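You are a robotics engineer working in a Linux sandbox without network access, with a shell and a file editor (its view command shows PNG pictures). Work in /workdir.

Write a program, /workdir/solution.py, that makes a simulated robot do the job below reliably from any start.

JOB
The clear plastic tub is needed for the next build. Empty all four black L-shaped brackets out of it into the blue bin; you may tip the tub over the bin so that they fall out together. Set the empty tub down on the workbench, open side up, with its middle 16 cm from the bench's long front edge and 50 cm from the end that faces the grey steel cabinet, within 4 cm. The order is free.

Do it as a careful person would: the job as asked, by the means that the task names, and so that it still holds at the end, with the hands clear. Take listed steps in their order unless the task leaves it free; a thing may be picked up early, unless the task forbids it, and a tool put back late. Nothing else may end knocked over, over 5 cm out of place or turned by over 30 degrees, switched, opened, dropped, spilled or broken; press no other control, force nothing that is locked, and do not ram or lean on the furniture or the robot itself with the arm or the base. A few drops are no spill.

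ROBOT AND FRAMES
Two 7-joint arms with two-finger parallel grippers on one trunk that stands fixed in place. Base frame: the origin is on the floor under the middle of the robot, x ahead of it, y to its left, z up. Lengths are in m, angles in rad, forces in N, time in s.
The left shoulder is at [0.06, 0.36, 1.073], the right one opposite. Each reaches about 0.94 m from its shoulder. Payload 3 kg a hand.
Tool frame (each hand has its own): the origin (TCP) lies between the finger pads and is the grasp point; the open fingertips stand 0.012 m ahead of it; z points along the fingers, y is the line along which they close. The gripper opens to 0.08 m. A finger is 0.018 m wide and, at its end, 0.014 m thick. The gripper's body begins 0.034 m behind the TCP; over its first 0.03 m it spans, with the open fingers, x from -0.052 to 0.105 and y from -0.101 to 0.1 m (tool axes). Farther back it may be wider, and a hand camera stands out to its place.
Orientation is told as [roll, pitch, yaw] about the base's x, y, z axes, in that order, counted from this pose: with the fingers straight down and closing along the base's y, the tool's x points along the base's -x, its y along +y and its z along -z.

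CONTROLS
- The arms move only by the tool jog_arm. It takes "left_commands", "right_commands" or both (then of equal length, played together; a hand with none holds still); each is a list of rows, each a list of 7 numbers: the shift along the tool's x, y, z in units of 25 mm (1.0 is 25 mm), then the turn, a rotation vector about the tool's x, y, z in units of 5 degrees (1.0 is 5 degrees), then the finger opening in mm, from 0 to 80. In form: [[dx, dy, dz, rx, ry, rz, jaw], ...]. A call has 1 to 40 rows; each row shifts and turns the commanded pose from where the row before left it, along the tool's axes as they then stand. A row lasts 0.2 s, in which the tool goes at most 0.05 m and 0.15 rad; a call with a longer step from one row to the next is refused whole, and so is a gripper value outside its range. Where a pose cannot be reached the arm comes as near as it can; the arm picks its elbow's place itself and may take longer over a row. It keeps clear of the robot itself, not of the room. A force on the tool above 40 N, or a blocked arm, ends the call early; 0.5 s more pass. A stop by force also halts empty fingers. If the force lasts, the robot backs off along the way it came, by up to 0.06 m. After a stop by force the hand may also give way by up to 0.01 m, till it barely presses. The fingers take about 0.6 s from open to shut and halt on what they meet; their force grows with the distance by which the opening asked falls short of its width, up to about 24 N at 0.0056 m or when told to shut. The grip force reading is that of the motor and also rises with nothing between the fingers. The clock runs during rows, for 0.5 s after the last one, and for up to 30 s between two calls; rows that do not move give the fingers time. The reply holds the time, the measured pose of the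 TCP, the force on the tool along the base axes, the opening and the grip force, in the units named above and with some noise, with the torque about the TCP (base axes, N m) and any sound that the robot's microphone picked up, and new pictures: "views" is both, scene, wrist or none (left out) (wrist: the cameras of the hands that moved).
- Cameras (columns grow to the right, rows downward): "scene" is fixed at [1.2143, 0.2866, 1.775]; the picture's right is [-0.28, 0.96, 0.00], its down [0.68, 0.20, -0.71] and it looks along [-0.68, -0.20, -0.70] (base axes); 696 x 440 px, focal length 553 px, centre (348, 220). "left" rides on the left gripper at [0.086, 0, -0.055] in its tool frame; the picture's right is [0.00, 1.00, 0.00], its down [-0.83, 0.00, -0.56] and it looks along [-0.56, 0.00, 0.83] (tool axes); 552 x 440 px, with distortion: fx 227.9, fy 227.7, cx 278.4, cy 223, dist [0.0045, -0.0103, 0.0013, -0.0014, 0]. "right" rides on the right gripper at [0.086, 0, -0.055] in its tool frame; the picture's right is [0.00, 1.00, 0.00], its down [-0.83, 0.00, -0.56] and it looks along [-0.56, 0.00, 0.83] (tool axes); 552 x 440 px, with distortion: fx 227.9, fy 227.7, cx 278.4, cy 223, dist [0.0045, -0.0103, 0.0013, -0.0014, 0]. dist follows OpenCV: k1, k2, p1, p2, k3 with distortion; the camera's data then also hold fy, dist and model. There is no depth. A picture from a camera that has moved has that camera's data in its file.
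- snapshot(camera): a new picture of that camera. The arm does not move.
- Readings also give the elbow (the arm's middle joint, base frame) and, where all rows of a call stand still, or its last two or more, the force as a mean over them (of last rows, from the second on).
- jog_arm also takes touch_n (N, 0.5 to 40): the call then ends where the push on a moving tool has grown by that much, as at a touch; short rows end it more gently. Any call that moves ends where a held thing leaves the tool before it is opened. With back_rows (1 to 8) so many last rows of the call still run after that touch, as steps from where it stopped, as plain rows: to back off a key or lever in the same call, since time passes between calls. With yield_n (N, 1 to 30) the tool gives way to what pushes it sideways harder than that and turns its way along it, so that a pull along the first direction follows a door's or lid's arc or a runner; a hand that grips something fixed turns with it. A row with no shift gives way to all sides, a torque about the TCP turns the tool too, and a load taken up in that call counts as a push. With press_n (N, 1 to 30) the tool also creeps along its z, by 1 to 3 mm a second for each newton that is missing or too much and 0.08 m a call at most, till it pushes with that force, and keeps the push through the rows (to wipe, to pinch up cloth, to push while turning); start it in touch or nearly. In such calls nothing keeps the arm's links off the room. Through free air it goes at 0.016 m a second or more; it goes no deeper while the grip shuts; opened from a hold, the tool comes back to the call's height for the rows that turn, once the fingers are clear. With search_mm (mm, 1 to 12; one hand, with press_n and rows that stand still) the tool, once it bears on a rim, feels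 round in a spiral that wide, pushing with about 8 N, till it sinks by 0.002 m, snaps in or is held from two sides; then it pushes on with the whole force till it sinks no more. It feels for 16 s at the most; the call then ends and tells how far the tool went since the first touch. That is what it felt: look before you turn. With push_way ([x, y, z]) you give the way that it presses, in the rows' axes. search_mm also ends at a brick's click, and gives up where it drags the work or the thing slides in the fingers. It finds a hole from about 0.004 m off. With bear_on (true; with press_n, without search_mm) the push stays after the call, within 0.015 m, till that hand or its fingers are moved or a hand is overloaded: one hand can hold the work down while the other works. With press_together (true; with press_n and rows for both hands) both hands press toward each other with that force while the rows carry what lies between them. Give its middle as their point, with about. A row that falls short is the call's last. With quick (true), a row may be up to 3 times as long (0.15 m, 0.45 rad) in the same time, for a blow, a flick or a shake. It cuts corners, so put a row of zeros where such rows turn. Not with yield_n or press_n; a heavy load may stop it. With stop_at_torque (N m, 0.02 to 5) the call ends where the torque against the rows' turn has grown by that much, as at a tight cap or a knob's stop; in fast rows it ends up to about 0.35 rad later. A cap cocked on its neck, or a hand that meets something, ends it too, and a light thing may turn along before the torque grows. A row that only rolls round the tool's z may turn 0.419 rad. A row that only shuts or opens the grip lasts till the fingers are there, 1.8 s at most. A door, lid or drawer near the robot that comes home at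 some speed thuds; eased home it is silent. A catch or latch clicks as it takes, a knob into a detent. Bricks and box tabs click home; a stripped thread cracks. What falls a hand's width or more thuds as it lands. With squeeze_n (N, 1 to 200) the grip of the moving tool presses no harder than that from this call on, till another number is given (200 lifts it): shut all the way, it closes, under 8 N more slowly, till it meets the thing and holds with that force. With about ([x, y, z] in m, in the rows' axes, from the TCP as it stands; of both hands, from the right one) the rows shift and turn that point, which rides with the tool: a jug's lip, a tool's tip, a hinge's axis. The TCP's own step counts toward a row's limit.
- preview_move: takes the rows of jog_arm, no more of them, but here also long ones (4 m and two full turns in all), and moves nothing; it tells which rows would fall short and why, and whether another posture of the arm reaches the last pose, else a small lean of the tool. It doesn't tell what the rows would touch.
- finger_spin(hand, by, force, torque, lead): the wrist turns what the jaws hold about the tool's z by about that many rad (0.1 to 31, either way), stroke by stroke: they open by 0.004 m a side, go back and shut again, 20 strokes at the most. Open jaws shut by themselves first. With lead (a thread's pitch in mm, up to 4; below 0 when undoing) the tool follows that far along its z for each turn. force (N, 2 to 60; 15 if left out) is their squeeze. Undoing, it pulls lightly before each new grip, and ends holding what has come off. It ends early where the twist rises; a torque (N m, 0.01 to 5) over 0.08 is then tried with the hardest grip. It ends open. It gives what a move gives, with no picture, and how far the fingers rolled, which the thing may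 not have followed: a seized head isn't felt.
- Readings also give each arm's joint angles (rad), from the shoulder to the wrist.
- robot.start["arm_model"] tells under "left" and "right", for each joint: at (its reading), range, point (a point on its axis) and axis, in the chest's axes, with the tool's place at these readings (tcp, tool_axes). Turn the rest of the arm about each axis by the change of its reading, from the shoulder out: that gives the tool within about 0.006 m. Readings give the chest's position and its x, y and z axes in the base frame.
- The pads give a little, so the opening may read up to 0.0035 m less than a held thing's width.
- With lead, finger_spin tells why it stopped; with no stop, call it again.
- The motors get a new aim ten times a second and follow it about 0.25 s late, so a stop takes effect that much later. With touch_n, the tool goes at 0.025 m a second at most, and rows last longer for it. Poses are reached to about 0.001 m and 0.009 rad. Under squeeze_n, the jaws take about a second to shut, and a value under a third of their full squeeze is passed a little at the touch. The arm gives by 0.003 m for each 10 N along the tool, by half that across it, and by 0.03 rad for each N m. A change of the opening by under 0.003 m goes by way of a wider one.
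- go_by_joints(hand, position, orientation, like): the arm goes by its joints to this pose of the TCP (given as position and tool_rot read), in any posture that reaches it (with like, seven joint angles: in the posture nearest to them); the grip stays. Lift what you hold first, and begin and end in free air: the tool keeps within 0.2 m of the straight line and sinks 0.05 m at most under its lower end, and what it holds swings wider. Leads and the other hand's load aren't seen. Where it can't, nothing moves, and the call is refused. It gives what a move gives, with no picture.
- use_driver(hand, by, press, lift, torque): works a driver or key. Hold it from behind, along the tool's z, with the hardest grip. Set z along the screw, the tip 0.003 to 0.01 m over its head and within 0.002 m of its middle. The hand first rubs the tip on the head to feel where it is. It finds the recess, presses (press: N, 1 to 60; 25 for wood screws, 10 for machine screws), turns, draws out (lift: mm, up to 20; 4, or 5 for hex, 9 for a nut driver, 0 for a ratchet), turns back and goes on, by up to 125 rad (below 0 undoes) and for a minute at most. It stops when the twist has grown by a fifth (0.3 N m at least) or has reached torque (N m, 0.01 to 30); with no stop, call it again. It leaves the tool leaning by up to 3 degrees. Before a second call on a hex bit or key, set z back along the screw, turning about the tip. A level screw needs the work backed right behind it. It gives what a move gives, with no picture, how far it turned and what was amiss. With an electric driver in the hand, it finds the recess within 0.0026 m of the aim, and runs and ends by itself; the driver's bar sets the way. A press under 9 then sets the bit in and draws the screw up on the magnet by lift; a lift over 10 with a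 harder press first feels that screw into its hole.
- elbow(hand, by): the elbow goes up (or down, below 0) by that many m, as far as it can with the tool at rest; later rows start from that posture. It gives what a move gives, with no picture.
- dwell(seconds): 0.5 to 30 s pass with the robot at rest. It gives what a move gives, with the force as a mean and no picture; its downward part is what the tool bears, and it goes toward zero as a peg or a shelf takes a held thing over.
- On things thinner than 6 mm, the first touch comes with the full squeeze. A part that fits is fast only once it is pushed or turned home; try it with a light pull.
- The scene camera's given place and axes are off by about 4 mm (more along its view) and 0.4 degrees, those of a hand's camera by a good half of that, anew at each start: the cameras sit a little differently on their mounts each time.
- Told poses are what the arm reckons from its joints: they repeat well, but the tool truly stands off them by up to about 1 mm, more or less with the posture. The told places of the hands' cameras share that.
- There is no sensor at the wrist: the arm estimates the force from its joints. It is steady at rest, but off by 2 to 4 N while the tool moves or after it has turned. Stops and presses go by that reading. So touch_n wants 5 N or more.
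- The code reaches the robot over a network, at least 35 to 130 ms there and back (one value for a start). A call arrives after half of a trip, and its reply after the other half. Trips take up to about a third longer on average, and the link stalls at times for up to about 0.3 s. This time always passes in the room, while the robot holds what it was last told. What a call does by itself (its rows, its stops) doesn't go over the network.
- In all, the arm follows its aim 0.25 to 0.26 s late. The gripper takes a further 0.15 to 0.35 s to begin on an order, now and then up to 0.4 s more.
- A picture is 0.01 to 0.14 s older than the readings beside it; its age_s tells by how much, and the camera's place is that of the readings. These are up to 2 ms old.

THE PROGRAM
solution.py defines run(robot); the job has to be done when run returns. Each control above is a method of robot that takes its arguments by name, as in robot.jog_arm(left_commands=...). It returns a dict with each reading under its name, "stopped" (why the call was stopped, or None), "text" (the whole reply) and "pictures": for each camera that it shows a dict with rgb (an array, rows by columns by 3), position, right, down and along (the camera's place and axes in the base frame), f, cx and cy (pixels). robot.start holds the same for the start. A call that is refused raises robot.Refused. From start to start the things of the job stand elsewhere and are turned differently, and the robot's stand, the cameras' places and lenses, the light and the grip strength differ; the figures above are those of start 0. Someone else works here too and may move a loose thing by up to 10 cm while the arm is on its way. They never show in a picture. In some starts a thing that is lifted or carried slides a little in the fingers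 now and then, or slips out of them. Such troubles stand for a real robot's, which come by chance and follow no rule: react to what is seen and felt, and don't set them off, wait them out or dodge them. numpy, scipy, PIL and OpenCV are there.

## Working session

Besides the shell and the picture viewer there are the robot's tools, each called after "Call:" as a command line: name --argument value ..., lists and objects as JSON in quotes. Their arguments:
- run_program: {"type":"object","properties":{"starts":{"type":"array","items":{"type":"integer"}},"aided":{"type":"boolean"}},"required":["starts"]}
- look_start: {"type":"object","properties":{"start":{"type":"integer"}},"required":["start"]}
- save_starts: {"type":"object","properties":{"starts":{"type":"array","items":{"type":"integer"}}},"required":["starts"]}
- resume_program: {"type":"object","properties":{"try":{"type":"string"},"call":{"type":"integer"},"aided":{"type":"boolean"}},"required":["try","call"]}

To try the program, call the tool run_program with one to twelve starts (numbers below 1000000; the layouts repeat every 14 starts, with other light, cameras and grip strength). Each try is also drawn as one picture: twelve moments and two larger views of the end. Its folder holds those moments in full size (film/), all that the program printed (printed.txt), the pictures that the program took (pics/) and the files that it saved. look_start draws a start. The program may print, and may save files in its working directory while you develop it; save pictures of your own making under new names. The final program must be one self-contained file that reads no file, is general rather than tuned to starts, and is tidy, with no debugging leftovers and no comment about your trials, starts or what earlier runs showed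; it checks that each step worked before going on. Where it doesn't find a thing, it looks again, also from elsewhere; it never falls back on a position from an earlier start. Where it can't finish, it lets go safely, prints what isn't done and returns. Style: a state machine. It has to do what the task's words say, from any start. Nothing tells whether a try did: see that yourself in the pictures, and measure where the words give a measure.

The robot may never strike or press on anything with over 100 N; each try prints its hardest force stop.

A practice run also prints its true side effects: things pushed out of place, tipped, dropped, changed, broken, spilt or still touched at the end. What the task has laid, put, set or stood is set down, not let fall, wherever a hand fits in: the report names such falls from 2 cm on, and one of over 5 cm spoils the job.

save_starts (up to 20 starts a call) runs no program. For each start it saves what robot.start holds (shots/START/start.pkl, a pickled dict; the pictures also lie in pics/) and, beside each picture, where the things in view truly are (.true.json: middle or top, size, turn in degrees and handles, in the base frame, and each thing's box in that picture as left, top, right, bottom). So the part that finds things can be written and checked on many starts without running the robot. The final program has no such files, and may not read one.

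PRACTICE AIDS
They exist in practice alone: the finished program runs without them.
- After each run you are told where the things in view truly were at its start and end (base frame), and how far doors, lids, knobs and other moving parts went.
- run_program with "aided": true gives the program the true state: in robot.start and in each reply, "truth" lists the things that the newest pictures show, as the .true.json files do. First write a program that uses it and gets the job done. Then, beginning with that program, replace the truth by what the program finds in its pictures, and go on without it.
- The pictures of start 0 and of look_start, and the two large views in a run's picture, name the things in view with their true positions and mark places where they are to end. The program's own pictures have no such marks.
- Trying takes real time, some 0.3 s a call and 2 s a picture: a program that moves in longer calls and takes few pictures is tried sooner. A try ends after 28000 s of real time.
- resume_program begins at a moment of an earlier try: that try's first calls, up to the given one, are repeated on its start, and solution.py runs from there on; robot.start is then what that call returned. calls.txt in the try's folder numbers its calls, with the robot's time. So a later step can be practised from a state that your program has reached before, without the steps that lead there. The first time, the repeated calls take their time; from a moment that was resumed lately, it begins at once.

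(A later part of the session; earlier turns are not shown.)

View /workdir/view/m.png

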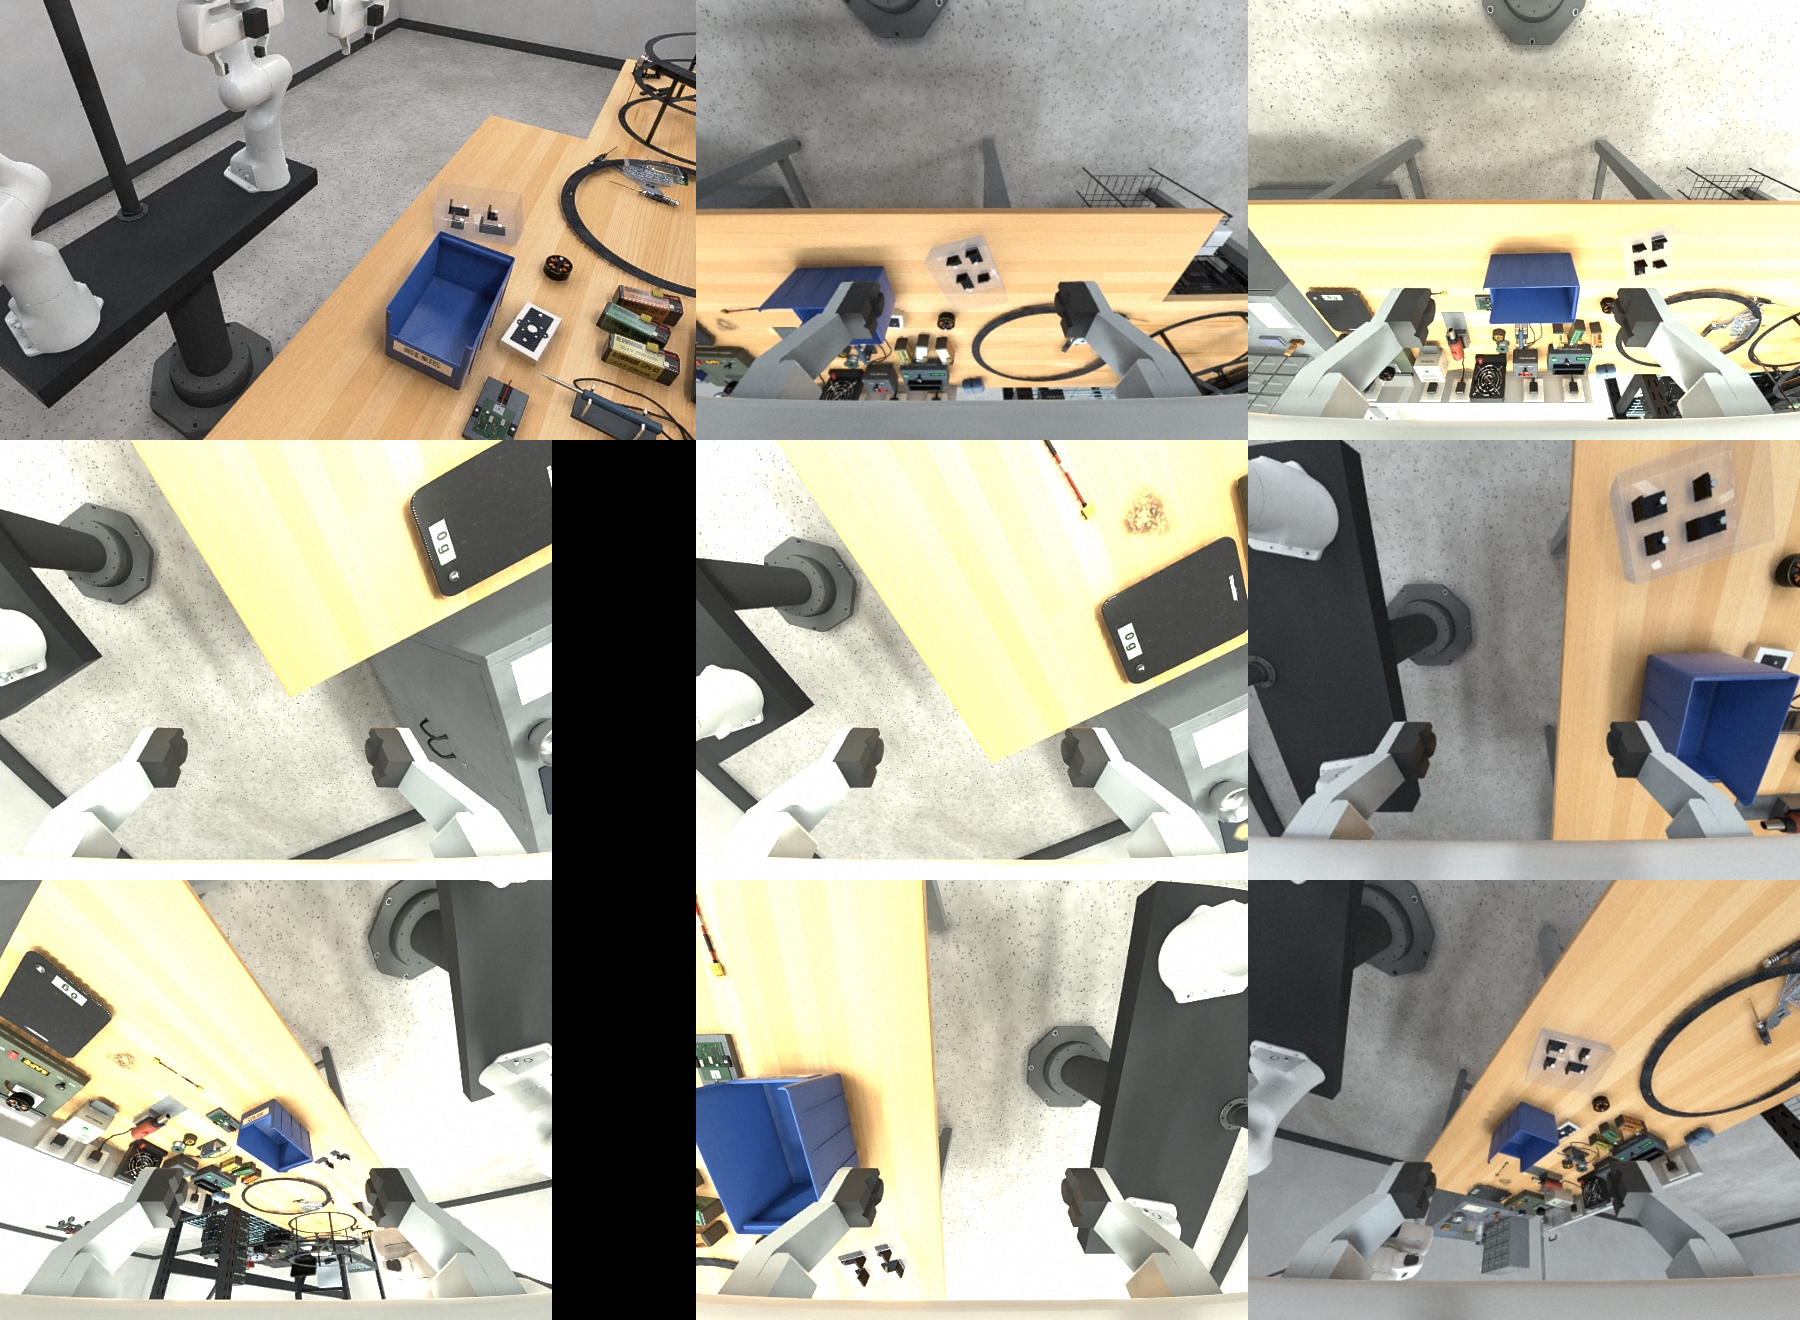

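```bash
cd /workdir/dev; cat p1_geometry.py p2_planning.py
```

```text
"""Empties the brackets from the clear tub into the blue bin and stands the tub at its place.

One hand pinches a wall of the tub and tips it over the bin, a corner first. Where that hand does not
reach the tub's place, it stands the tub down for the other one. The bench's corner, the bin and the
tub are found with the hands' cameras. The state machine is the class Job, at the end of the file.
"""
from collections import namedtuple

import cv2
import numpy as np
from scipy import ndimage
from scipy.spatial.transform import Rotation

# Known things, in m. A box's frame lies in the middle of its underside, x along its length.
BENCH_Z = 0.90
TUB = np.array([0.200, 0.145, 0.052])
TUB_DRAFT = np.radians(5.5)
BIN = np.array([0.235, 0.150, 0.125])       # +x is the end with the low wall
BIN_LOW_WALL = 0.065
GOAL_FROM_FRONT, GOAL_FROM_END = 0.16, 0.50
WORK_DEPTH = 0.29                           # the bench's front strip; tools lie behind it

DOWN = np.diag([-1.0, 1.0, -1.0])
NO_POINTS = np.empty((0, 3))
SWING = 14                                  # poses on the way to a place above the bench
PINCH_DEPTH = 0.023                         # of the TCP under the tub's rim
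CARRY_Z = BENCH_Z + BIN[2] + 0.06 + TUB[2] - PINCH_DEPTH    # clears the bin even if the tub sags
JAW_WALL, JAW_BRACKET = 28, 62              # mm


# ---------------------------------------------------------------- geometry

def rot_y(a):
    c, s = np.cos(a), np.sin(a)
    return np.array([[c, 0, s], [0, 1, 0], [-s, 0, c]])


def rot_z(a):
    c, s = np.cos(a), np.sin(a)
    return np.array([[c, -s, 0], [s, c, 0], [0, 0, 1]])


def rotvec(R):
    return Rotation.from_matrix(R).as_rotvec()


def frame(R, p):
    T = np.eye(4)
    T[:3, :3], T[:3, 3] = R, p
    return T


def on_bench(x, y, yaw):
    return frame(rot_z(yaw), [x, y, BENCH_Z])


def inv(T):
    return np.linalg.inv(T)


def apply(T, points):
    """Points (n, 3) moved by one pose or by a stack of poses."""
    return np.asarray(points) @ np.swapaxes(T[..., :3, :3], -1, -2) + T[..., None, :3, 3]


def raised(T, height):
    return frame(T[:3, :3], T[:3, 3] + [0, 0, height])


def apart(A, B):
    """How far the end of a box moves between two poses, about."""
    return np.linalg.norm(A[:3, 3] - B[:3, 3]) + 0.1 * np.linalg.norm(rotvec(A[:3, :3].T @ B[:3, :3]))


def wrap(angle, period=2 * np.pi):
    return (angle + period / 2) % period - period / 2


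def heading(v):
    return np.arctan2(v[1], v[0])


def outline(length, width, z, n):
    """4 n points round a level rectangle."""
    c = np.array([[1, 1], [-1, 1], [-1, -1], [1, -1], [1, 1]]) * [length / 2, width / 2]
    xy = np.vstack([np.linspace(a, b, n, endpoint=False) for a, b in zip(c, c[1:])])
    return np.column_stack([xy, np.full(len(xy), z)])


def box_distance(T, size, points):
    """Distance of points from a solid box; negative inside."""
    d = np.abs((points - T[:3, 3]) @ T[:3, :3] - [0, 0, size[2] / 2]) - np.asarray(size) / 2
    return np.linalg.norm(np.maximum(d, 0), axis=-1) + np.minimum(d.max(axis=-1), 0)


def blend(A, B, n, yaw=0.0):
    """n poses from A to B, of whose turn `yaw` is made about the vertical."""
    s = np.arange(1, n + 1)[:, None] / n
    rest = rotvec(A[:3, :3].T @ rot_z(-yaw) @ B[:3, :3])
    path = np.tile(np.eye(4), (n, 1, 1))
    path[:, :3, :3] = (Rotation.from_rotvec(s * [0, 0, yaw]).as_matrix() @ A[:3, :3]
                       @ Rotation.from_rotvec(s * rest).as_matrix())
    path[:, :3, 3] = A[:3, 3] + s * (B[:3, 3] - A[:3, 3])
    return path


def resample(start, path, step, turn):
    """The path from `start` on, cut so that no step exceeds `step` (m) or `turn` (rad)."""
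    poses = []
    for T in path:
        size = max(np.linalg.norm(T[:3, 3] - start[:3, 3]) / step,
                   np.linalg.norm(rotvec(start[:3, :3].T @ T[:3, :3])) / turn)
        poses.extend(blend(start, T, max(1, int(np.ceil(size)))))
        start = T
    return poses


def rows_along(start, path, jaw):
    rows = []
    for T in path:
        D = inv(start) @ T
        rows.append([float(v) for v in (*(D[:3, 3] / 0.025), *(np.degrees(rotvec(D[:3, :3])) / 5), jaw)])
        start = T
    return rows


TUB_FLOOR = TUB[:2] - 2 * TUB[2] * np.tan(TUB_DRAFT)
TUB_POINTS = np.vstack([outline(*TUB, 16), outline(*TUB_FLOOR, 0, 16)])

# Balls (x, y, z, radius; tool frame) that enclose the hand, its camera and the wrist.
HAND = np.array([[0, y, -0.064, 0.033] for y in np.linspace(-0.075, 0.075, 7)]
                + [[-0.03, 0, -0.06, 0.03], [0.085, 0, -0.065, 0.035], [0.05, 0, -0.09, 0.035],
                   [0, 0.035, -0.025, 0.015], [0, -0.035, -0.025, 0.015], [0, 0, -0.12, 0.055],
                   [0, 0, -0.17, 0.075], [0, 0, -0.22, 0.07], [0, 0, -0.26, 0.06]])
FOREARM_RADIUS = 0.075


class Chain:
    """Kinematics of one arm, for many postures at once."""

    def __init__(self, start, side):
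        model = start["arm_model"][side]
        C = np.array(start["chest axes"], float).T
        chest = np.array(start["chest position"], float)
        self.at, self.range = np.array(model["at"]), np.array(model["range"])
        self.point = np.array(model["point"]) @ C.T + chest
        self.axis = np.array(model["axis"]) @ C.T
        self.axis /= np.linalg.norm(self.axis, axis=1)[:, None]
        self.cross = np.array([np.cross(np.eye(3), a) for a in self.axis])
        tool_axes = Rotation.from_matrix(C @ np.array(model["tool_axes"]).T).as_matrix()
        self.tool = frame(tool_axes, C @ model["tcp"] + chest)
        self.shoulder = self.point[1]
        self.roll_sign = -np.sign(self.axis[6] @ tool_axes[:, 2])

    def forward(self, q):
        R, t = np.tile(np.eye(3), (len(q), 1, 1)), np.zeros((len(q), 3))
        points, axes = np.empty((2, len(q), 7, 3))
        for j, K in enumerate(self.cross):
            points[:, j], axes[:, j] = R @ self.point[j] + t, R @ self.axis[j]
            d = (q[:, j] - self.at[j])[:, None, None]
            R = R @ (np.eye(3) + np.sin(d) * K + (1 - np.cos(d)) * (K @ K))
            t = points[:, j] - R @ self.point[j]
        return R @ self.tool[:3, :3], R @ self.tool[:3, 3] + t, points, axes

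    def solve(self, q, poses, steps=5):
        """Postures near q that reach the poses, their errors and their joints' places."""
        low, high = self.range[:, 0] + 0.03, self.range[:, 1] - 0.03
        for k in range(steps + 1):
            R, p, points, axes = self.forward(q)
            D = poses[:, :3, :3] @ R.transpose(0, 2, 1)
            error = np.hstack([poses[:, :3, 3] - p, 0.3 * Rotation.from_matrix(D).as_rotvec()])
            if k == steps:
                return q, np.linalg.norm(error, axis=1), points
            Jt = np.concatenate([np.cross(axes, p[:, None] - points), 0.3 * axes], axis=2)
            outward = (Jt @ error[..., None])[..., 0] * (q - (low + high) / 2) > 0
            weight = np.where(outward, np.clip(np.minimum(q - low, high - q) / 0.4, 0.01, 1), 1.0)
            W = Jt * weight[..., None]
            dq = (W @ np.linalg.solve(Jt.transpose(0, 2, 1) @ W + 1e-4 * np.eye(6), error[..., None]))[..., 0]
            dq *= np.minimum(1, 0.3 / (np.abs(dq).max(axis=1) + 1e-9))[:, None]
            q = np.clip(q + dq, low, high)

    def swing(self, q, A, B, n=SWING):
        """A path between two about upright poses that turns the way the wrist has room for."""
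        yaw = heading(B[:3, 1]) - heading(A[:3, 1])
        carried = heading(B[:3, 3] - self.shoulder) - heading(A[:3, 3] - self.shoulder)
        to_middle = carried + self.roll_sign * (self.range[6].mean() - q[6])
        return blend(A, B, n, to_middle + wrap(yaw - to_middle))

    def spare_reach(self, poses):
        """Rough reach to spare (m) at about upright poses."""
        flange = poses[..., :3, 3] - 0.207 * poses[..., :3, 2]
        return 0.80 - np.linalg.norm(flange - self.shoulder, axis=-1)

    def above(self, poses):
        """The poses at the height for carrying; a little under it where the arm is at full stretch."""
        top = poses.copy()
        top[..., 2, 3] = CARRY_Z
        top[..., 2, 3] -= np.clip(3 * (0.025 - self.spare_reach(top)), 0, 0.025)
        return top


# ---------------------------------------------------------------- planning

class World:
    """What is known of the bench and the things on it."""

    def __init__(self):
        self.bench = None           # at the front corner by the cabinet; x to the back, y along the edge
        self.bin = None
        self.tub = None
        self.in_tub = NO_POINTS     # points of what lies in the tub
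        self.relays = []            # where the tub has been stood for the other hand
        self.strays = []            # the points of each bracket that lies on the bench

    @property
    def goal(self):
        return apply(self.bench, [[GOAL_FROM_FRONT, GOAL_FROM_END, 0]])[0]

    def depth(self, points):
        """How far points lie behind the bench's front edge."""
        return (points - self.bench[:3, 3]) @ self.bench[:3, 0]

    def clearance(self, centres, radii):
        """Least gap between balls (..., n, 3) and the bin, the bench and the tools on it."""
        height = centres[..., 2] - BENCH_Z
        if self.bin is None:
            return (height - 0.15 - radii).min(axis=-1)
        depth = self.depth(centres)
        gaps = [box_distance(self.bin, BIN, centres), np.maximum(height, -depth),
                np.maximum(height - 0.05, WORK_DEPTH + 0.02 - depth),
                np.maximum(height - 0.15, WORK_DEPTH + 0.14 - depth)]
        return (np.min(gaps, axis=0) - radii).min(axis=-1)

    def hand_clearance(self, poses):
        return self.clearance(apply(poses, HAND[:, :3]), HAND[:, 3])

    def gap_to_bin_walls(self, poses):
        """Least gap between the bin's walls and a tub at each of the poses."""
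        local = apply(inv(self.bin) @ poses, TUB_POINTS)
        out = np.abs(local[..., :2]) - BIN[:2] / 2
        beside = np.linalg.norm(np.maximum(out, 0), axis=-1) - np.minimum(out.max(axis=-1), 0)
        return np.hypot(beside, np.maximum(local[..., 2] - BIN[2], 0)).min(axis=-1)

    def keep_over_bench(self, paths, pinch):
        """The paths, bent so that the held tub never hangs out over the bench's front edge."""
        depth = self.depth((paths @ inv(pinch))[..., :3, 3])
        least = np.minimum(0.06, np.minimum(depth[..., :1], depth[..., -1:]))
        paths = paths.copy()
        paths[..., :3, 3] += np.maximum(least - depth, 0)[..., None] * self.bench[:3, 0]
        return paths

    def room_for_tub(self, poses):
        """Least gap round a tub that stands at each of the poses."""
        rim = apply(poses, outline(*TUB, 8))
        depth = self.depth(rim)
        room = np.minimum(box_distance(self.bin, BIN, rim), WORK_DEPTH + 0.02 - depth).min(axis=-1)
        room = np.minimum(room, depth.min(axis=-1) + 0.03)
        for stray in self.strays:
            room = np.minimum(room, box_distance(np.eye(4), TUB, apply(inv(poses), stray[::8])).min(axis=-1))
        return room


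def ranked(plans):
    """Plans (score, ...), the best first."""
    return sorted(plans, key=lambda plan: -plan[0])


def rate_paths(chain, q, paths, world):
    """Follows paths (n, k, 4, 4) from posture q: the least margin of each and its last posture.

    A margin of 1 is ample; below 0 the path is out of reach or collides."""
    q = np.broadcast_to(q, (len(paths), 7))
    margin = np.minimum(1.0, (world.hand_clearance(paths).min(axis=1) - 0.005) / 0.03)
    for k in range(paths.shape[1]):
        q, error, joints = chain.solve(q, paths[:, k])
        forearm = joints[:, 4:5] + np.linspace(0, 0.8, 5)[:, None] * (joints[:, 3:4] - joints[:, 4:5])
        joint_room = np.minimum(q - chain.range[:, 0], chain.range[:, 1] - q).min(axis=1)
        stretch = np.linalg.norm(joints[:, 4] - chain.shoulder, axis=1)
        margin = np.min([margin, (world.clearance(forearm, FOREARM_RADIUS) - 0.01) / 0.04,
                         (joint_room - 0.06) / 0.3, (0.716 - stretch) / 0.03, (0.003 - error) / 0.001], axis=0)
    return margin, q


def wall_pinches():
    """Tool poses in the tub's frame that pinch a wall from above, the camera over the next corner."""
    pinches = []
    for wall in range(4):
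        out = TUB[wall % 2] / 2 - 0.0015 - PINCH_DEPTH * np.tan(TUB_DRAFT)
        along = (TUB[1 - wall % 2] - TUB[1]) / 2
        for flip in (1, -1):
            R = rot_z(wall * np.pi / 2)
            pinches.append(frame(R @ rot_y(TUB_DRAFT) @ rot_z(flip * np.pi / 2) @ DOWN,
                                 R @ [out, -flip * along, TUB[2] - PINCH_DEPTH]))
    return np.array(pinches)


def reach_down(chain, q, start, target):
    """From `start` to above `target` and down to it."""
    above = chain.above(target)
    return np.concatenate([chain.swing(q, start, above), blend(above, target, 4)])


TIP_ANGLES = np.radians(np.arange(0, 126, 7.8))
SAFE_STEP = 8
SAFE_TILT = TIP_ANGLES[SAFE_STEP]
TIP_DIP = 0.04


def tipping(chain, world, pinch, lean, way, shift):
    """Tool poses that tip the held tub over a far corner, and how deep that corner dips into the bin.

    The tub's low side lies `lean` off the direction away from the hand; it tips toward the heading
    `way`, its lip `shift` along the bin from the middle."""
    away = np.round(heading(pinch[:3, 2]) / (np.pi / 2)) * np.pi / 2
    low = away + lean
    lip = np.array([np.sign(np.cos(low)) * TUB[0] / 2, np.sign(np.sin(low)) * TUB[1] / 2, TUB[2]])
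    forward = world.bin[:3, :3].T @ [np.cos(way), np.sin(way), 0]
    aim = apply(world.bin, [[shift - 0.01 - 0.015 * forward[0], 0.012 * forward[1], 0]])[0]
    tubs = np.tile(np.eye(4), (len(TIP_ANGLES), 1, 1))
    tubs[:, :3, :3] = [rot_z(way) @ rot_y(a) @ rot_z(-low) for a in TIP_ANGLES]
    tubs[:, :3, 3] = aim - tubs[:, :3, :3] @ lip
    tubs[:, 2, 3] += BIN[2] - apply(tubs, TUB_POINTS)[..., 2].min(axis=1) + BENCH_Z

    # Nothing leaves the tub below the safe tilt: till then it may be where the arm reaches with ease.
    early = np.clip((SAFE_TILT - TIP_ANGLES) / np.radians(45), 0, 1)[:, None]
    tubs[:, :2, 3] += early * (world.bin[:2, 3] - tubs[0, :2, 3])
    inward = chain.shoulder[:2] - tubs[:, :2, 3]
    inward /= np.linalg.norm(inward, axis=1)[:, None]
    tubs[:, :2, 3] += inward * np.clip(0.06 - chain.spare_reach(tubs @ pinch)[:, None], 0, 0.14 * early)

    # From then on the corner sinks into the bin, as far as tub and hand stay clear of its walls.
    local = apply(inv(world.bin) @ tubs, TUB_POINTS)
    inset = (BIN[:2] / 2 - np.abs(local[..., :2])).min(axis=-1)
    late = np.clip((TIP_ANGLES - SAFE_TILT) / np.radians(20), 0, 1)[:, None]
    dip = np.clip((inset - 0.022) * 4, 0, late * (TIP_DIP + 0.02))
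    lift = (BIN[2] + 0.02 + 0.04 * early - dip - local[..., 2]).max(axis=1)
    balls = apply(inv(world.bin) @ tubs @ pinch, HAND[:, :3])
    beside = np.linalg.norm(np.maximum(np.abs(balls[..., :2]) - BIN[:2] / 2, 0), axis=-1)
    keep = HAND[:, 3] + 0.025
    floor = np.where(beside < keep, BIN[2] + np.sqrt(np.maximum(keep ** 2 - beside ** 2, 0)), keep + 0.02)
    tubs[:, 2, 3] += np.maximum(lift, (floor - balls[..., 2]).max(axis=1))
    lip_height = apply(tubs, [lip])[:, 0, 2] - BENCH_Z
    leaving = (TIP_ANGLES > np.radians(80)) & (TIP_ANGLES < np.radians(112))
    return tubs @ pinch, BIN[2] - lip_height[leaving].mean()


def plan_pours(chain, q, start, pinch, world):
    """Ways (score, path) to carry the held tub to the bin and tip it out, the best first."""
    radial = heading(world.bin[:3, 3] - chain.shoulder)
    nearer = -np.sign(np.cos(heading(world.bin[:3, 0]) - radial))
    options = []
    for sign in (1, -1):
        for lean in np.radians([30, 45, 58]):
            for way in np.radians(np.arange(75, 151, 15)):
                for shift in (0.0, 0.035 * nearer):
                    tip, dip = tipping(chain, world, pinch, sign * lean, radial + sign * way, shift)
                    merit = dip / TIP_DIP - abs(lean - np.pi / 4) - 8 * abs(shift)
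                    options.append((merit, world.keep_over_bench(chain.swing(q, start, tip[0]), pinch), tip))
    paths = np.array([np.concatenate(o[1:]) for o in options])
    margins, _ = rate_paths(chain, q, paths, world)
    clear = world.gap_to_bin_walls(paths @ inv(pinch)).min(axis=1) > 0.012
    return ranked((merit + 1.5 * m, path) for m, ok, (merit, _, _), path in zip(margins, clear, options, paths)
                  if m > 0 and ok)


YAWS = np.radians(np.arange(0, 360, 15))
LEAST_ROOM = 0.012


def plan_places(chain, q, start, pinch, world, tubs, merit, most):
    """Ways (score, path) to stand the held tub at one of the poses `tubs`, the best first."""
    tools = tubs @ pinch
    room, clear = world.room_for_tub(tubs), world.hand_clearance(tools)
    reach = chain.spare_reach(chain.above(tools))
    merit = merit + np.minimum(room / 0.04, 1) + np.minimum(reach / 0.05, 1) + np.minimum(clear / 0.03, 1)
    usable = (room > LEAST_ROOM) & (reach > 0) & (clear > 0.008) & np.isfinite(merit)
    best = [i for i in np.argsort(-merit) if usable[i]][:most]
    if not best:
        return []
    paths = world.keep_over_bench(np.array([reach_down(chain, q, start, tools[i]) for i in best]), pinch)
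    margins, ends = rate_paths(chain, q, paths, world)
    return ranked((merit[i] + m - 0.1 * abs(end[6] - q[6]), path)
                  for i, m, end, path in zip(best, margins, ends, paths) if m > 0)


def plan_goal(chain, q, start, pinch, world, misses=(0.0, 0.01)):
    """Ways to stand the held tub on its goal, or as little off it as it must be."""
    plans = []
    for miss in misses:
        spots = [world.goal[:2] + miss * rot_z(a)[:2, 0] for a in (YAWS[::3] if miss else [0])]
        tubs = np.array([on_bench(*spot, yaw) for spot in spots for yaw in YAWS])
        plans = plans or plan_places(chain, q, start, pinch, world, tubs, 0.0, 60)
    return plans


def plan_relay(chain, q, start, pinch, world, helper):
    """Ways to stand the held tub where the other arm, in the state `helper`, takes it with ease."""
    other = helper[0]
    middle = (inv(world.bench) @ world.bin)[1, 3]
    spots = apply(world.bench, [[x, middle + y, 0] for x in np.arange(0.07, 0.21, 0.015)
                                for y in np.arange(-0.3, 0.301, 0.015)])
    tubs = np.array([on_bench(x, y, yaw) for x, y, _ in spots for yaw in YAWS])
    tubs = tubs[chain.spare_reach(tubs @ pinch) > 0]
    tubs = tubs[world.room_for_tub(tubs) > LEAST_ROOM]
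    takes = tubs[:, None] @ wall_pinches()
    ease = np.minimum(other.spare_reach(other.above(takes)) / 0.04, (world.hand_clearance(takes) - 0.005) / 0.03)
    merit = np.where(ease.max(axis=1) > 0.1, np.minimum(ease.max(axis=1), 1), -np.inf)
    for earlier in world.relays:
        merit -= 2 * (np.linalg.norm(tubs[:, :3, 3] - earlier, axis=1) < 0.025)
    plans = plan_places(chain, q, start, pinch, world, tubs, merit, 200)
    if not plans:
        return []
    takes = (np.array([path[-1] for _, path in plans]) @ inv(pinch))[:, None] @ wall_pinches()
    near = (other.spare_reach(other.above(takes)) > 0) & (world.hand_clearance(takes) > 0.005)
    margins = np.zeros(near.shape)
    margins[near] = rate_paths(*helper[:2], np.array([reach_down(*helper, take) for take in takes[near]]), world)[0]
    return ranked((score + (3 + m) * (m > 0.1), path) for (score, path), m in zip(plans, margins.max(axis=1)))


LEADS_ON = 20


def plan_grasps(chain, q, start, world, loaded, bad_grasps):
    """Ways (score, path, pinch) to take the tub; those from which the job goes on score LEADS_ON more."""
    pinches = wall_pinches()
    paths = np.array([reach_down(chain, q, start, world.tub @ pinch) for pinch in pinches])
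    plans = []
    for pinch, path, margin, end in zip(pinches, paths, *rate_paths(chain, q, paths, world)):
        if margin <= 0:
            continue
        onward = (plan_pours if loaded else plan_goal)(chain, end, path[SWING - 1], pinch, world)
        under_fingers = (np.abs(apply(inv(path[-1]), world.in_tub)[:, :2]) < [0.009, 0.024]).all(axis=1).any()
        failures = sum(apart(path[-1], bad) < 0.02 for bad in bad_grasps)
        plans.append((1.5 * margin - 0.1 * abs(end[6] - q[6]) - 1.5 * under_fingers - 3 * failures
                      + (LEADS_ON + onward[0][0] if onward else 0), path, pinch))
    return plans


def narrowest_pinch(points, yaw):
    """Where fingers turned by `yaw` best close on these points and land beside them, and the width between."""
    along, across = np.moveaxis(np.abs((points - points[::2, None]) @ rot_z(yaw))[..., :2], -1, 0)
    between = (along < 0.014) & (across < 0.05)
    width = 2 * (across * between).max(axis=1)
    filled = (between & (along < 0.008)).sum(axis=1) * FINE_CELL ** 2 / 0.016
    best = (width - 1.3 * np.minimum(filled, 0.03)).argmin()
    return points[2 * best, :2], width[best]


def plan_fetches(chain, q, start, world, points):
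    """Ways (score, path) down to a bracket on the bench and, after SWING + 4 poses, on into the bin's mouth."""
    balls = np.vstack([HAND, [[0, y, 0, 0.011] for y in (-0.038, 0.038)]])
    options = []
    for yaw in YAWS:
        middle, width = narrowest_pinch(points, yaw)
        for lean in np.radians([0, -10, 10, -20, 20, -35, 35]):
            R = rot_z(yaw) @ rot_y(lean) @ DOWN
            pinch = frame(R, [*middle, BENCH_Z + 0.016])
            drop = frame(R, world.bin[:3, 3] + [0, 0, BIN[2] + 0.025])
            path = np.concatenate([reach_down(chain, q, start, pinch), blend(pinch, chain.above(pinch), 4),
                                   blend(chain.above(pinch), chain.above(drop), 5), [drop]])
            gap = min((box_distance(box, size, apply(path[:SWING + 4], balls[:, :3])) - balls[:, 3]).min()
                      for box, size in ((world.tub, TUB), (world.bin, BIN)))
            options.append((gap, width, abs(lean), path))
    margins, _ = rate_paths(chain, q, np.array([option[-1] for option in options]), world)
    return ranked((m + min(gap / 0.02, 1) - 80 * width - lean, path)
                  for m, (gap, width, lean, path) in zip(margins, options) if m > 0 and gap > 0.003 and width < 0.052)


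CAMERA_IN_TOOL = np.array([0.086, 0.0, -0.055])


def viewpoint(eye, target, yaw=None):
    """The tool pose with its camera at `eye` and the target in the clear part of the picture."""
    d = np.asarray(target, float) - eye
    yaw = heading(d) if yaw is None else yaw
    slant = np.arctan2(d[0] * np.cos(yaw) + d[1] * np.sin(yaw), -d[2])
    R = rot_z(yaw) @ rot_y(np.radians(22) - slant) @ DOWN
    return frame(R, eye - R @ CAMERA_IN_TOOL)


def plan_looks(chain, q, start, world, spot, height):
    """Ways (score, path) to poses from which the hand's camera looks steeply down on a spot, the best first."""
    inward = np.append(chain.shoulder[:2] - spot[:2], 0)
    inward /= np.linalg.norm(inward)
    options = []
    for back in (0.0, 0.04, 0.08, 0.13, 0.19):
        for yaw in np.radians(np.arange(0, 360, 30)):
            eye = spot + back * inward + [-0.04 * np.cos(yaw), -0.04 * np.sin(yaw), height]
            options.append((back, chain.swing(q, start, viewpoint(eye, spot, yaw), 10)))
    margins, ends = rate_paths(chain, q, np.array([path for _, path in options]), world)
    return ranked((m - 12 * back - 0.25 * abs(end[6] - q[6]), path)
                  for m, end, (back, path) in zip(margins, ends, options) if m > 0)
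```

```bash
cd /workdir/dev; cat load.py ev5.py ev6.py ev7.py; cat p4_machine.py; cat ../runs/020_start113/pics/005_right.json; ls ../shots | tr '\n' ' '; ls ../runs | tr '\n' ' '
```

```text
for _f in ['p1_geometry.py','p2_planning.py','p3_vision.py']: exec(open('/workdir/dev/'+_f).read())
from data import logs
import pickle,json,time,sys
def view_of(e): return View(e['pic']) if e['cam']=='scene' else View(e['pic'],e['pose'][e['cam']],e['width'][e['cam']])
def true_pose(e,name):
    t=e['truth'][name]; return on_bench(*t['centre'][:2],np.radians(t['yaw']-(90 if 'bin' in name else 0)))
def err(T,G,per):
    if T is None: return None
    d=(T-G)[:2,3]; return np.array([d[0]*1000,d[1]*1000,np.degrees(wrap(heading(T[:3,0])-heading(G[:3,0]),per))])
def draw(e,items,scale=1):
    v=view_of(e); im=cv2.resize(np.ascontiguousarray(e['pic']['rgb'][...,::-1]),None,fx=scale,fy=scale)
    for shape,T in items:
        if T is None: continue
        p,out,off,pix,found,due=shape.measure(T,v,0.005); hit=found&(np.abs(off)<np.maximum(0.0035,1.6*pix))
        for uv,h,d in zip(v.project(p),hit,due): cv2.circle(im,tuple(np.round((uv+.5)*scale).astype(int).tolist()),1,(0,255,0) if h else (0,0,255) if d else (255,255,0),-1)
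    return im
def sheet(ims,cols=3,size=(552,440)):
    ims=[cv2.resize(i,size) for i in ims]; ims+=[ims[0]*0]*(-len(ims)%cols)
    cv2.imwrite('/workdir/view/m.png',np.vstack([np.hstack(ims[i:i+cols]) for i in range(0,len(ims),cols)]))
def all_logs(pat='/workdir/runs/00[78]_*'): return dict(logs(pat))
exec(open('load.py').read())
import collections
R=collections.defaultdict(list); bad=[]
for name,log in list(logs('/workdir/runs/011_*'))+list(logs('/workdir/runs/013_*')):
    w=World(); w.bench=bench=[e['est']['bench'] for e in log if e['est']['bench'] is not None][0]
    for i,e in enumerate(log[:70]):
        if e['cam']=='scene': continue
        v=view_of(e)
        if e['tag']=='find_bench':
            T=find_bench(v); R['bench'].append(np.abs(err(T,bench,7)).max() if T is not None else 99)
        if e['holds'] or 'clear parts tub' not in e['fresh'] or 'parts bin' not in e['truth']: continue
        tub,bn=true_pose(e,'clear parts tub'),true_pose(e,'parts bin')
        g=apply(bench,np.stack(np.meshgrid(np.arange(.02,.28,.01),np.arange(.05,1.4,.01),[0]),-1).reshape(-1,3)); rays=v.eye-g
        g=g[rays[:,2]>.6*np.linalg.norm(rays,axis=1)]; rays=v.eye-g
        ps=g[:,None]+np.linspace(0,.13,14)[:,None]*(rays/rays[:,2:])[:,None]
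        dt=box_distance(tub,TUB,ps).min(1); db=box_distance(bn,BIN,ps).min(1)
        s=v.sample(g); m=s.clear&(dt>.01)&(db>.01); b=s.clear&(dt<-.01)&(db>.01)&(s.light>.5)
        if m.sum()>30: R['wood'].append(np.median(s.warm[m]))
        if b.sum()>30: R['tub'].append(np.median(s.warm[b]))
        own=e['cam']==e['side']
        if e['tag']=='take' and own:
            moved=apart(tub,e['est']['tub'])>.02 and np.linalg.norm(tub[:2,3]-e['est']['tub'][:2,3])>.02
            if tub_stands_at(v,e['est']['tub'],w)==moved: bad.append(('stands',name,i,moved))
            R['n take'].append(moved*1.)
        if e['tag'] in('reach','put_down') and own:
            T=follow_tub(v,e['est']['tub'] if e['tag']=='reach' else tub)
            if T is None: bad.append(('follow',name,i))
            else: R['follow'].append(np.abs(err(T,tub,np.pi)).max())
        if e['tag'] in('survey',) and own:
            T=find_tub([v])
            if T is None: bad.append(('find',name,i,np.round(v.eye[:2]-tub[:2,3],2)))
            else: R['find'].append(np.abs(err(T,tub,np.pi)).max())
            T=find_bin([v])
            if T is None: bad.append(('bin',name,i))
            else: R['bin'].append(np.abs(err(T,bn,2*np.pi)).max())
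for k,a in R.items(): print(k,len(a),np.percentile(a,[0,5,50,95,100]).round(2))
print(bad)
exec(open('load.py').read())
good=[];bad=[]
for name,log in [x for p in sys.argv[1:] for x in logs('/workdir/runs/'+p)]:
    for i,e in enumerate(log[:90]):
        if e['tag']=='survey' and 'parts bin' in e['truth'] and i+1<len(log) and log[i+1]['tag']=='survey' and log[i+1]['cam']!=e['cam'] and e['cam']==e['side']:
            bn=true_pose(e,'parts bin'); views=[view_of(e),view_of(log[i+1])]
            guesses = box_candidates(views, BIN, lambda s: np.where((s.warm < -0.5) & (s.light > 0.12), 1, -1), 5)
            fits = [BIN_SHAPE.fit(T @ frame(rot_z(turn), np.zeros(3)), views, FROM_AFAR) for T in guesses for turn in (0, np.pi)]
            ok=[np.abs(err(f.pose,bn,2*np.pi)).max()<9 for f in fits]
            g=max([f.share for f,o in zip(fits,ok) if o and f.support>=10],default=0); b=max([f.share for f,o in zip(fits,ok) if not o and f.support>=10],default=0)
            good.append(g); bad.append(b)
            if g<0.85 or b>g-0.08: print(name,i,round(g,2),round(b,2))
print(np.sort(good).round(2)); print(np.sort(bad).round(2))
exec(open('load.py').read())
import multiprocessing as mp
def one(name):
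    log=pickle.load(open(name+'/log.pkl','rb')); out=[]
    for i,e in enumerate(log[:45]):
        if e['cam']=='scene' or e['holds'] or e['tag'] not in('survey','inspect','look_at_strays','find_bench') or e['cam']!=e['side']: continue
        v=view_of(e); T=find_tub(v); tt=e['truth'].get('clear parts tub')
        if tt is None: out.append((name[-11:],i,'none' if T is None else 'unknown',0)); continue
        G=true_pose(e,'clear parts tub'); d=round(float(np.linalg.norm(v.eye[:2]-G[:2,3])),2)
        out.append((name[-11:],i,'miss' if T is None else 'ok' if np.abs(err(T,G,np.pi)).max()<10 else 'WRONG',d))
    return out
import glob,collections
with mp.Pool(2) as p: R=sum(p.map(one,[d for a in sys.argv[1:] for d in sorted(glob.glob('/workdir/runs/'+a))],1),[])
print(collections.Counter(r[2] for r in R)); print([r for r in R if r[2] in('WRONG','unknown') or r[2]=='miss' and r[3]<.3]); print('ok up to',max(r[3] for r in R if r[2]=='ok'))


# ---------------------------------------------------------------- the robot

class Trouble(Exception):
    """A step did not go as planned."""


class Arm:
    """One arm's controls in terms of tool poses. `readings` is shared by both arms."""

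    def __init__(self, robot, side, readings):
        self.robot, self.side, self.readings = robot, side, readings
        self.chain = Chain(robot.start, side)
        self.jaw = 80
        outward = 1 if side == "left" else -1
        self.rest = viewpoint(np.array([0.46, 0.56 * outward, 1.42]), [0.66, 0.26 * outward, BENCH_Z])

    @property
    def pose(self):
        R = Rotation.from_euler("xyz", self.readings[self.side + "_tool_rot"]).as_matrix()
        return frame(R @ DOWN, self.readings[self.side + "_position"])

    @property
    def joints(self):
        return np.array(self.readings[self.side + "_joint angles"], float)

    @property
    def width(self):
        return self.readings[self.side + "_grip_width"]

    @property
    def holds(self):
        return self.jaw == 0 and self.width > 0.0012

    @property
    def state(self):
        """What the planners start from."""
        return self.chain, self.joints, self.pose

    def jog(self, rows, **options):
        self.readings.update(self.robot.jog_arm(**{self.side + "_commands": rows}, **options))
        return self.readings["stopped"]

    def can_follow(self, path):
        rows = rows_along(self.pose, path, self.jaw)
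        try:
            return "fall short" not in self.robot.preview_move(**{self.side + "_commands": rows})["text"]
        except self.robot.Refused:
            return False

    def choose(self, plans):
        """The best of the plans (score, path, ...) that the robot itself finds in reach, or None."""
        return next((plan for plan in plans[:12] if self.can_follow(plan[1])), None)

    def follow(self, path, step=0.03, turn=0.12, **options):
        """Moves along the path; returns why it was stopped, or None."""
        poses = resample(self.pose, path, step, turn)
        for i in range(0, len(poses), 40):
            stopped = self.jog(rows_along(self.pose, poses[i:i + 40], self.jaw), **options)
            if stopped:
                return stopped
        return None

    def move(self, path, **options):
        """Moves along the path and makes sure that its end was reached, with the load if there is one."""
        held = self.holds
        stopped = self.follow(path, **options)
        if held and not self.holds:
            raise Trouble(f"the {self.side} hand lost its hold")
        if stopped or apart(self.pose, path[-1]) > 0.015:
            raise Trouble(f"the {self.side} hand did not arrive: {stopped or 'out of reach'}")

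    def feel_down(self, target, touch_n):
        """Goes slowly to the target or till it touches; returns how far above the target it ends."""
        self.follow([target], step=0.004, touch_n=touch_n)
        return self.pose[2, 3] - target[2, 3]

    def rise(self):
        top = self.chain.above(self.pose)
        if self.pose[2, 3] < top[2, 3] - 0.005:
            self.move([top], step=0.025)

    def back_off(self):
        """Rises clear of the things on the bench: straight up at first, then nearer to the shoulder."""
        pose = self.pose
        climb = CARRY_Z + 0.02 - pose[2, 3]
        top = raised(pose, max(climb, 0.04))
        inward = np.append(self.chain.shoulder[:2] - top[:2, 3], 0)
        top[:3, 3] += inward / np.linalg.norm(inward) * np.clip(0.03 - self.chain.spare_reach(top), 0, 0.06)
        self.follow([raised(pose, np.clip(climb - 0.08, 0.005, 0.1)), top], step=0.025)

    def park(self):
        if apart(self.pose, self.rest) > 0.03:
            self.move(self.chain.swing(self.joints, self.pose, self.rest, 8), step=0.035)

    def grip(self, jaw):
        self.jaw = jaw
        self.jog([[0, 0, 0, 0, 0, 0, jaw]] * 2)

    def release(self):
        self.grip(JAW_WALL if self.width < 0.007 else min(80, 1000 * self.width + 25))

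    def view(self):
        return View(self.robot.snapshot(camera=self.side)["pictures"][self.side], self.pose, self.width)
{"position": [0.6808, -0.5862, 1.3008], "right": [0.8664, -0.4993, 0.0025], "down": [-0.4763, -0.8251, 0.3037], "along": [-0.1497, -0.2644, -0.9527], "f": 227.9, "cx": 278.4, "cy": 223.0, "fy": 227.7, "dist": [0.0045, -0.0103, 0.0013, -0.0014, 0], "model": "radial", "age_s": 0.041}0 1 10 11 12 13 14 15 16 17 18 19 2 3 4 5 6 7 8 9 002_start7 003_start0 004_start0 005_start3 005_start9 006_start3 006_start9 007_start1 007_start2 007_start4 007_start5 007_start6 007_start7 007_start8 007_start9 008_start10 008_start11 008_start12 008_start13 008_start14 008_start15 008_start16 008_start17 008_start18 008_start19 008_start20 008_start21 009_start22 009_start23 009_start24 010_start24 011_start25 011_start26 011_start27 011_start28 011_start29 011_start30 011_start31 011_start32 011_start33 011_start34 011_start35 011_start36 012_start22 012_start27 012_start30 013_start24 013_start29 013_start32 013_start36 013_start37 013_start38 013_start39 013_start40 013_start41 013_start42 013_start43 013_start44 014_start41 014_start43 015_start41 015_start46 016_start46 017_start46 018_start45 018_start47 018_start48 019_start100 019_start101 019_start102 019_start103 019_start104 019_start105 019_start106 019_start107 019_start108 019_start109 019_start110 019_start111 020_start112 020_start113 020_start114 020_start115 020_start116 020_start117 020_start118 020_start119 020_start120 020_start121 020_start122 020_start123 
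```

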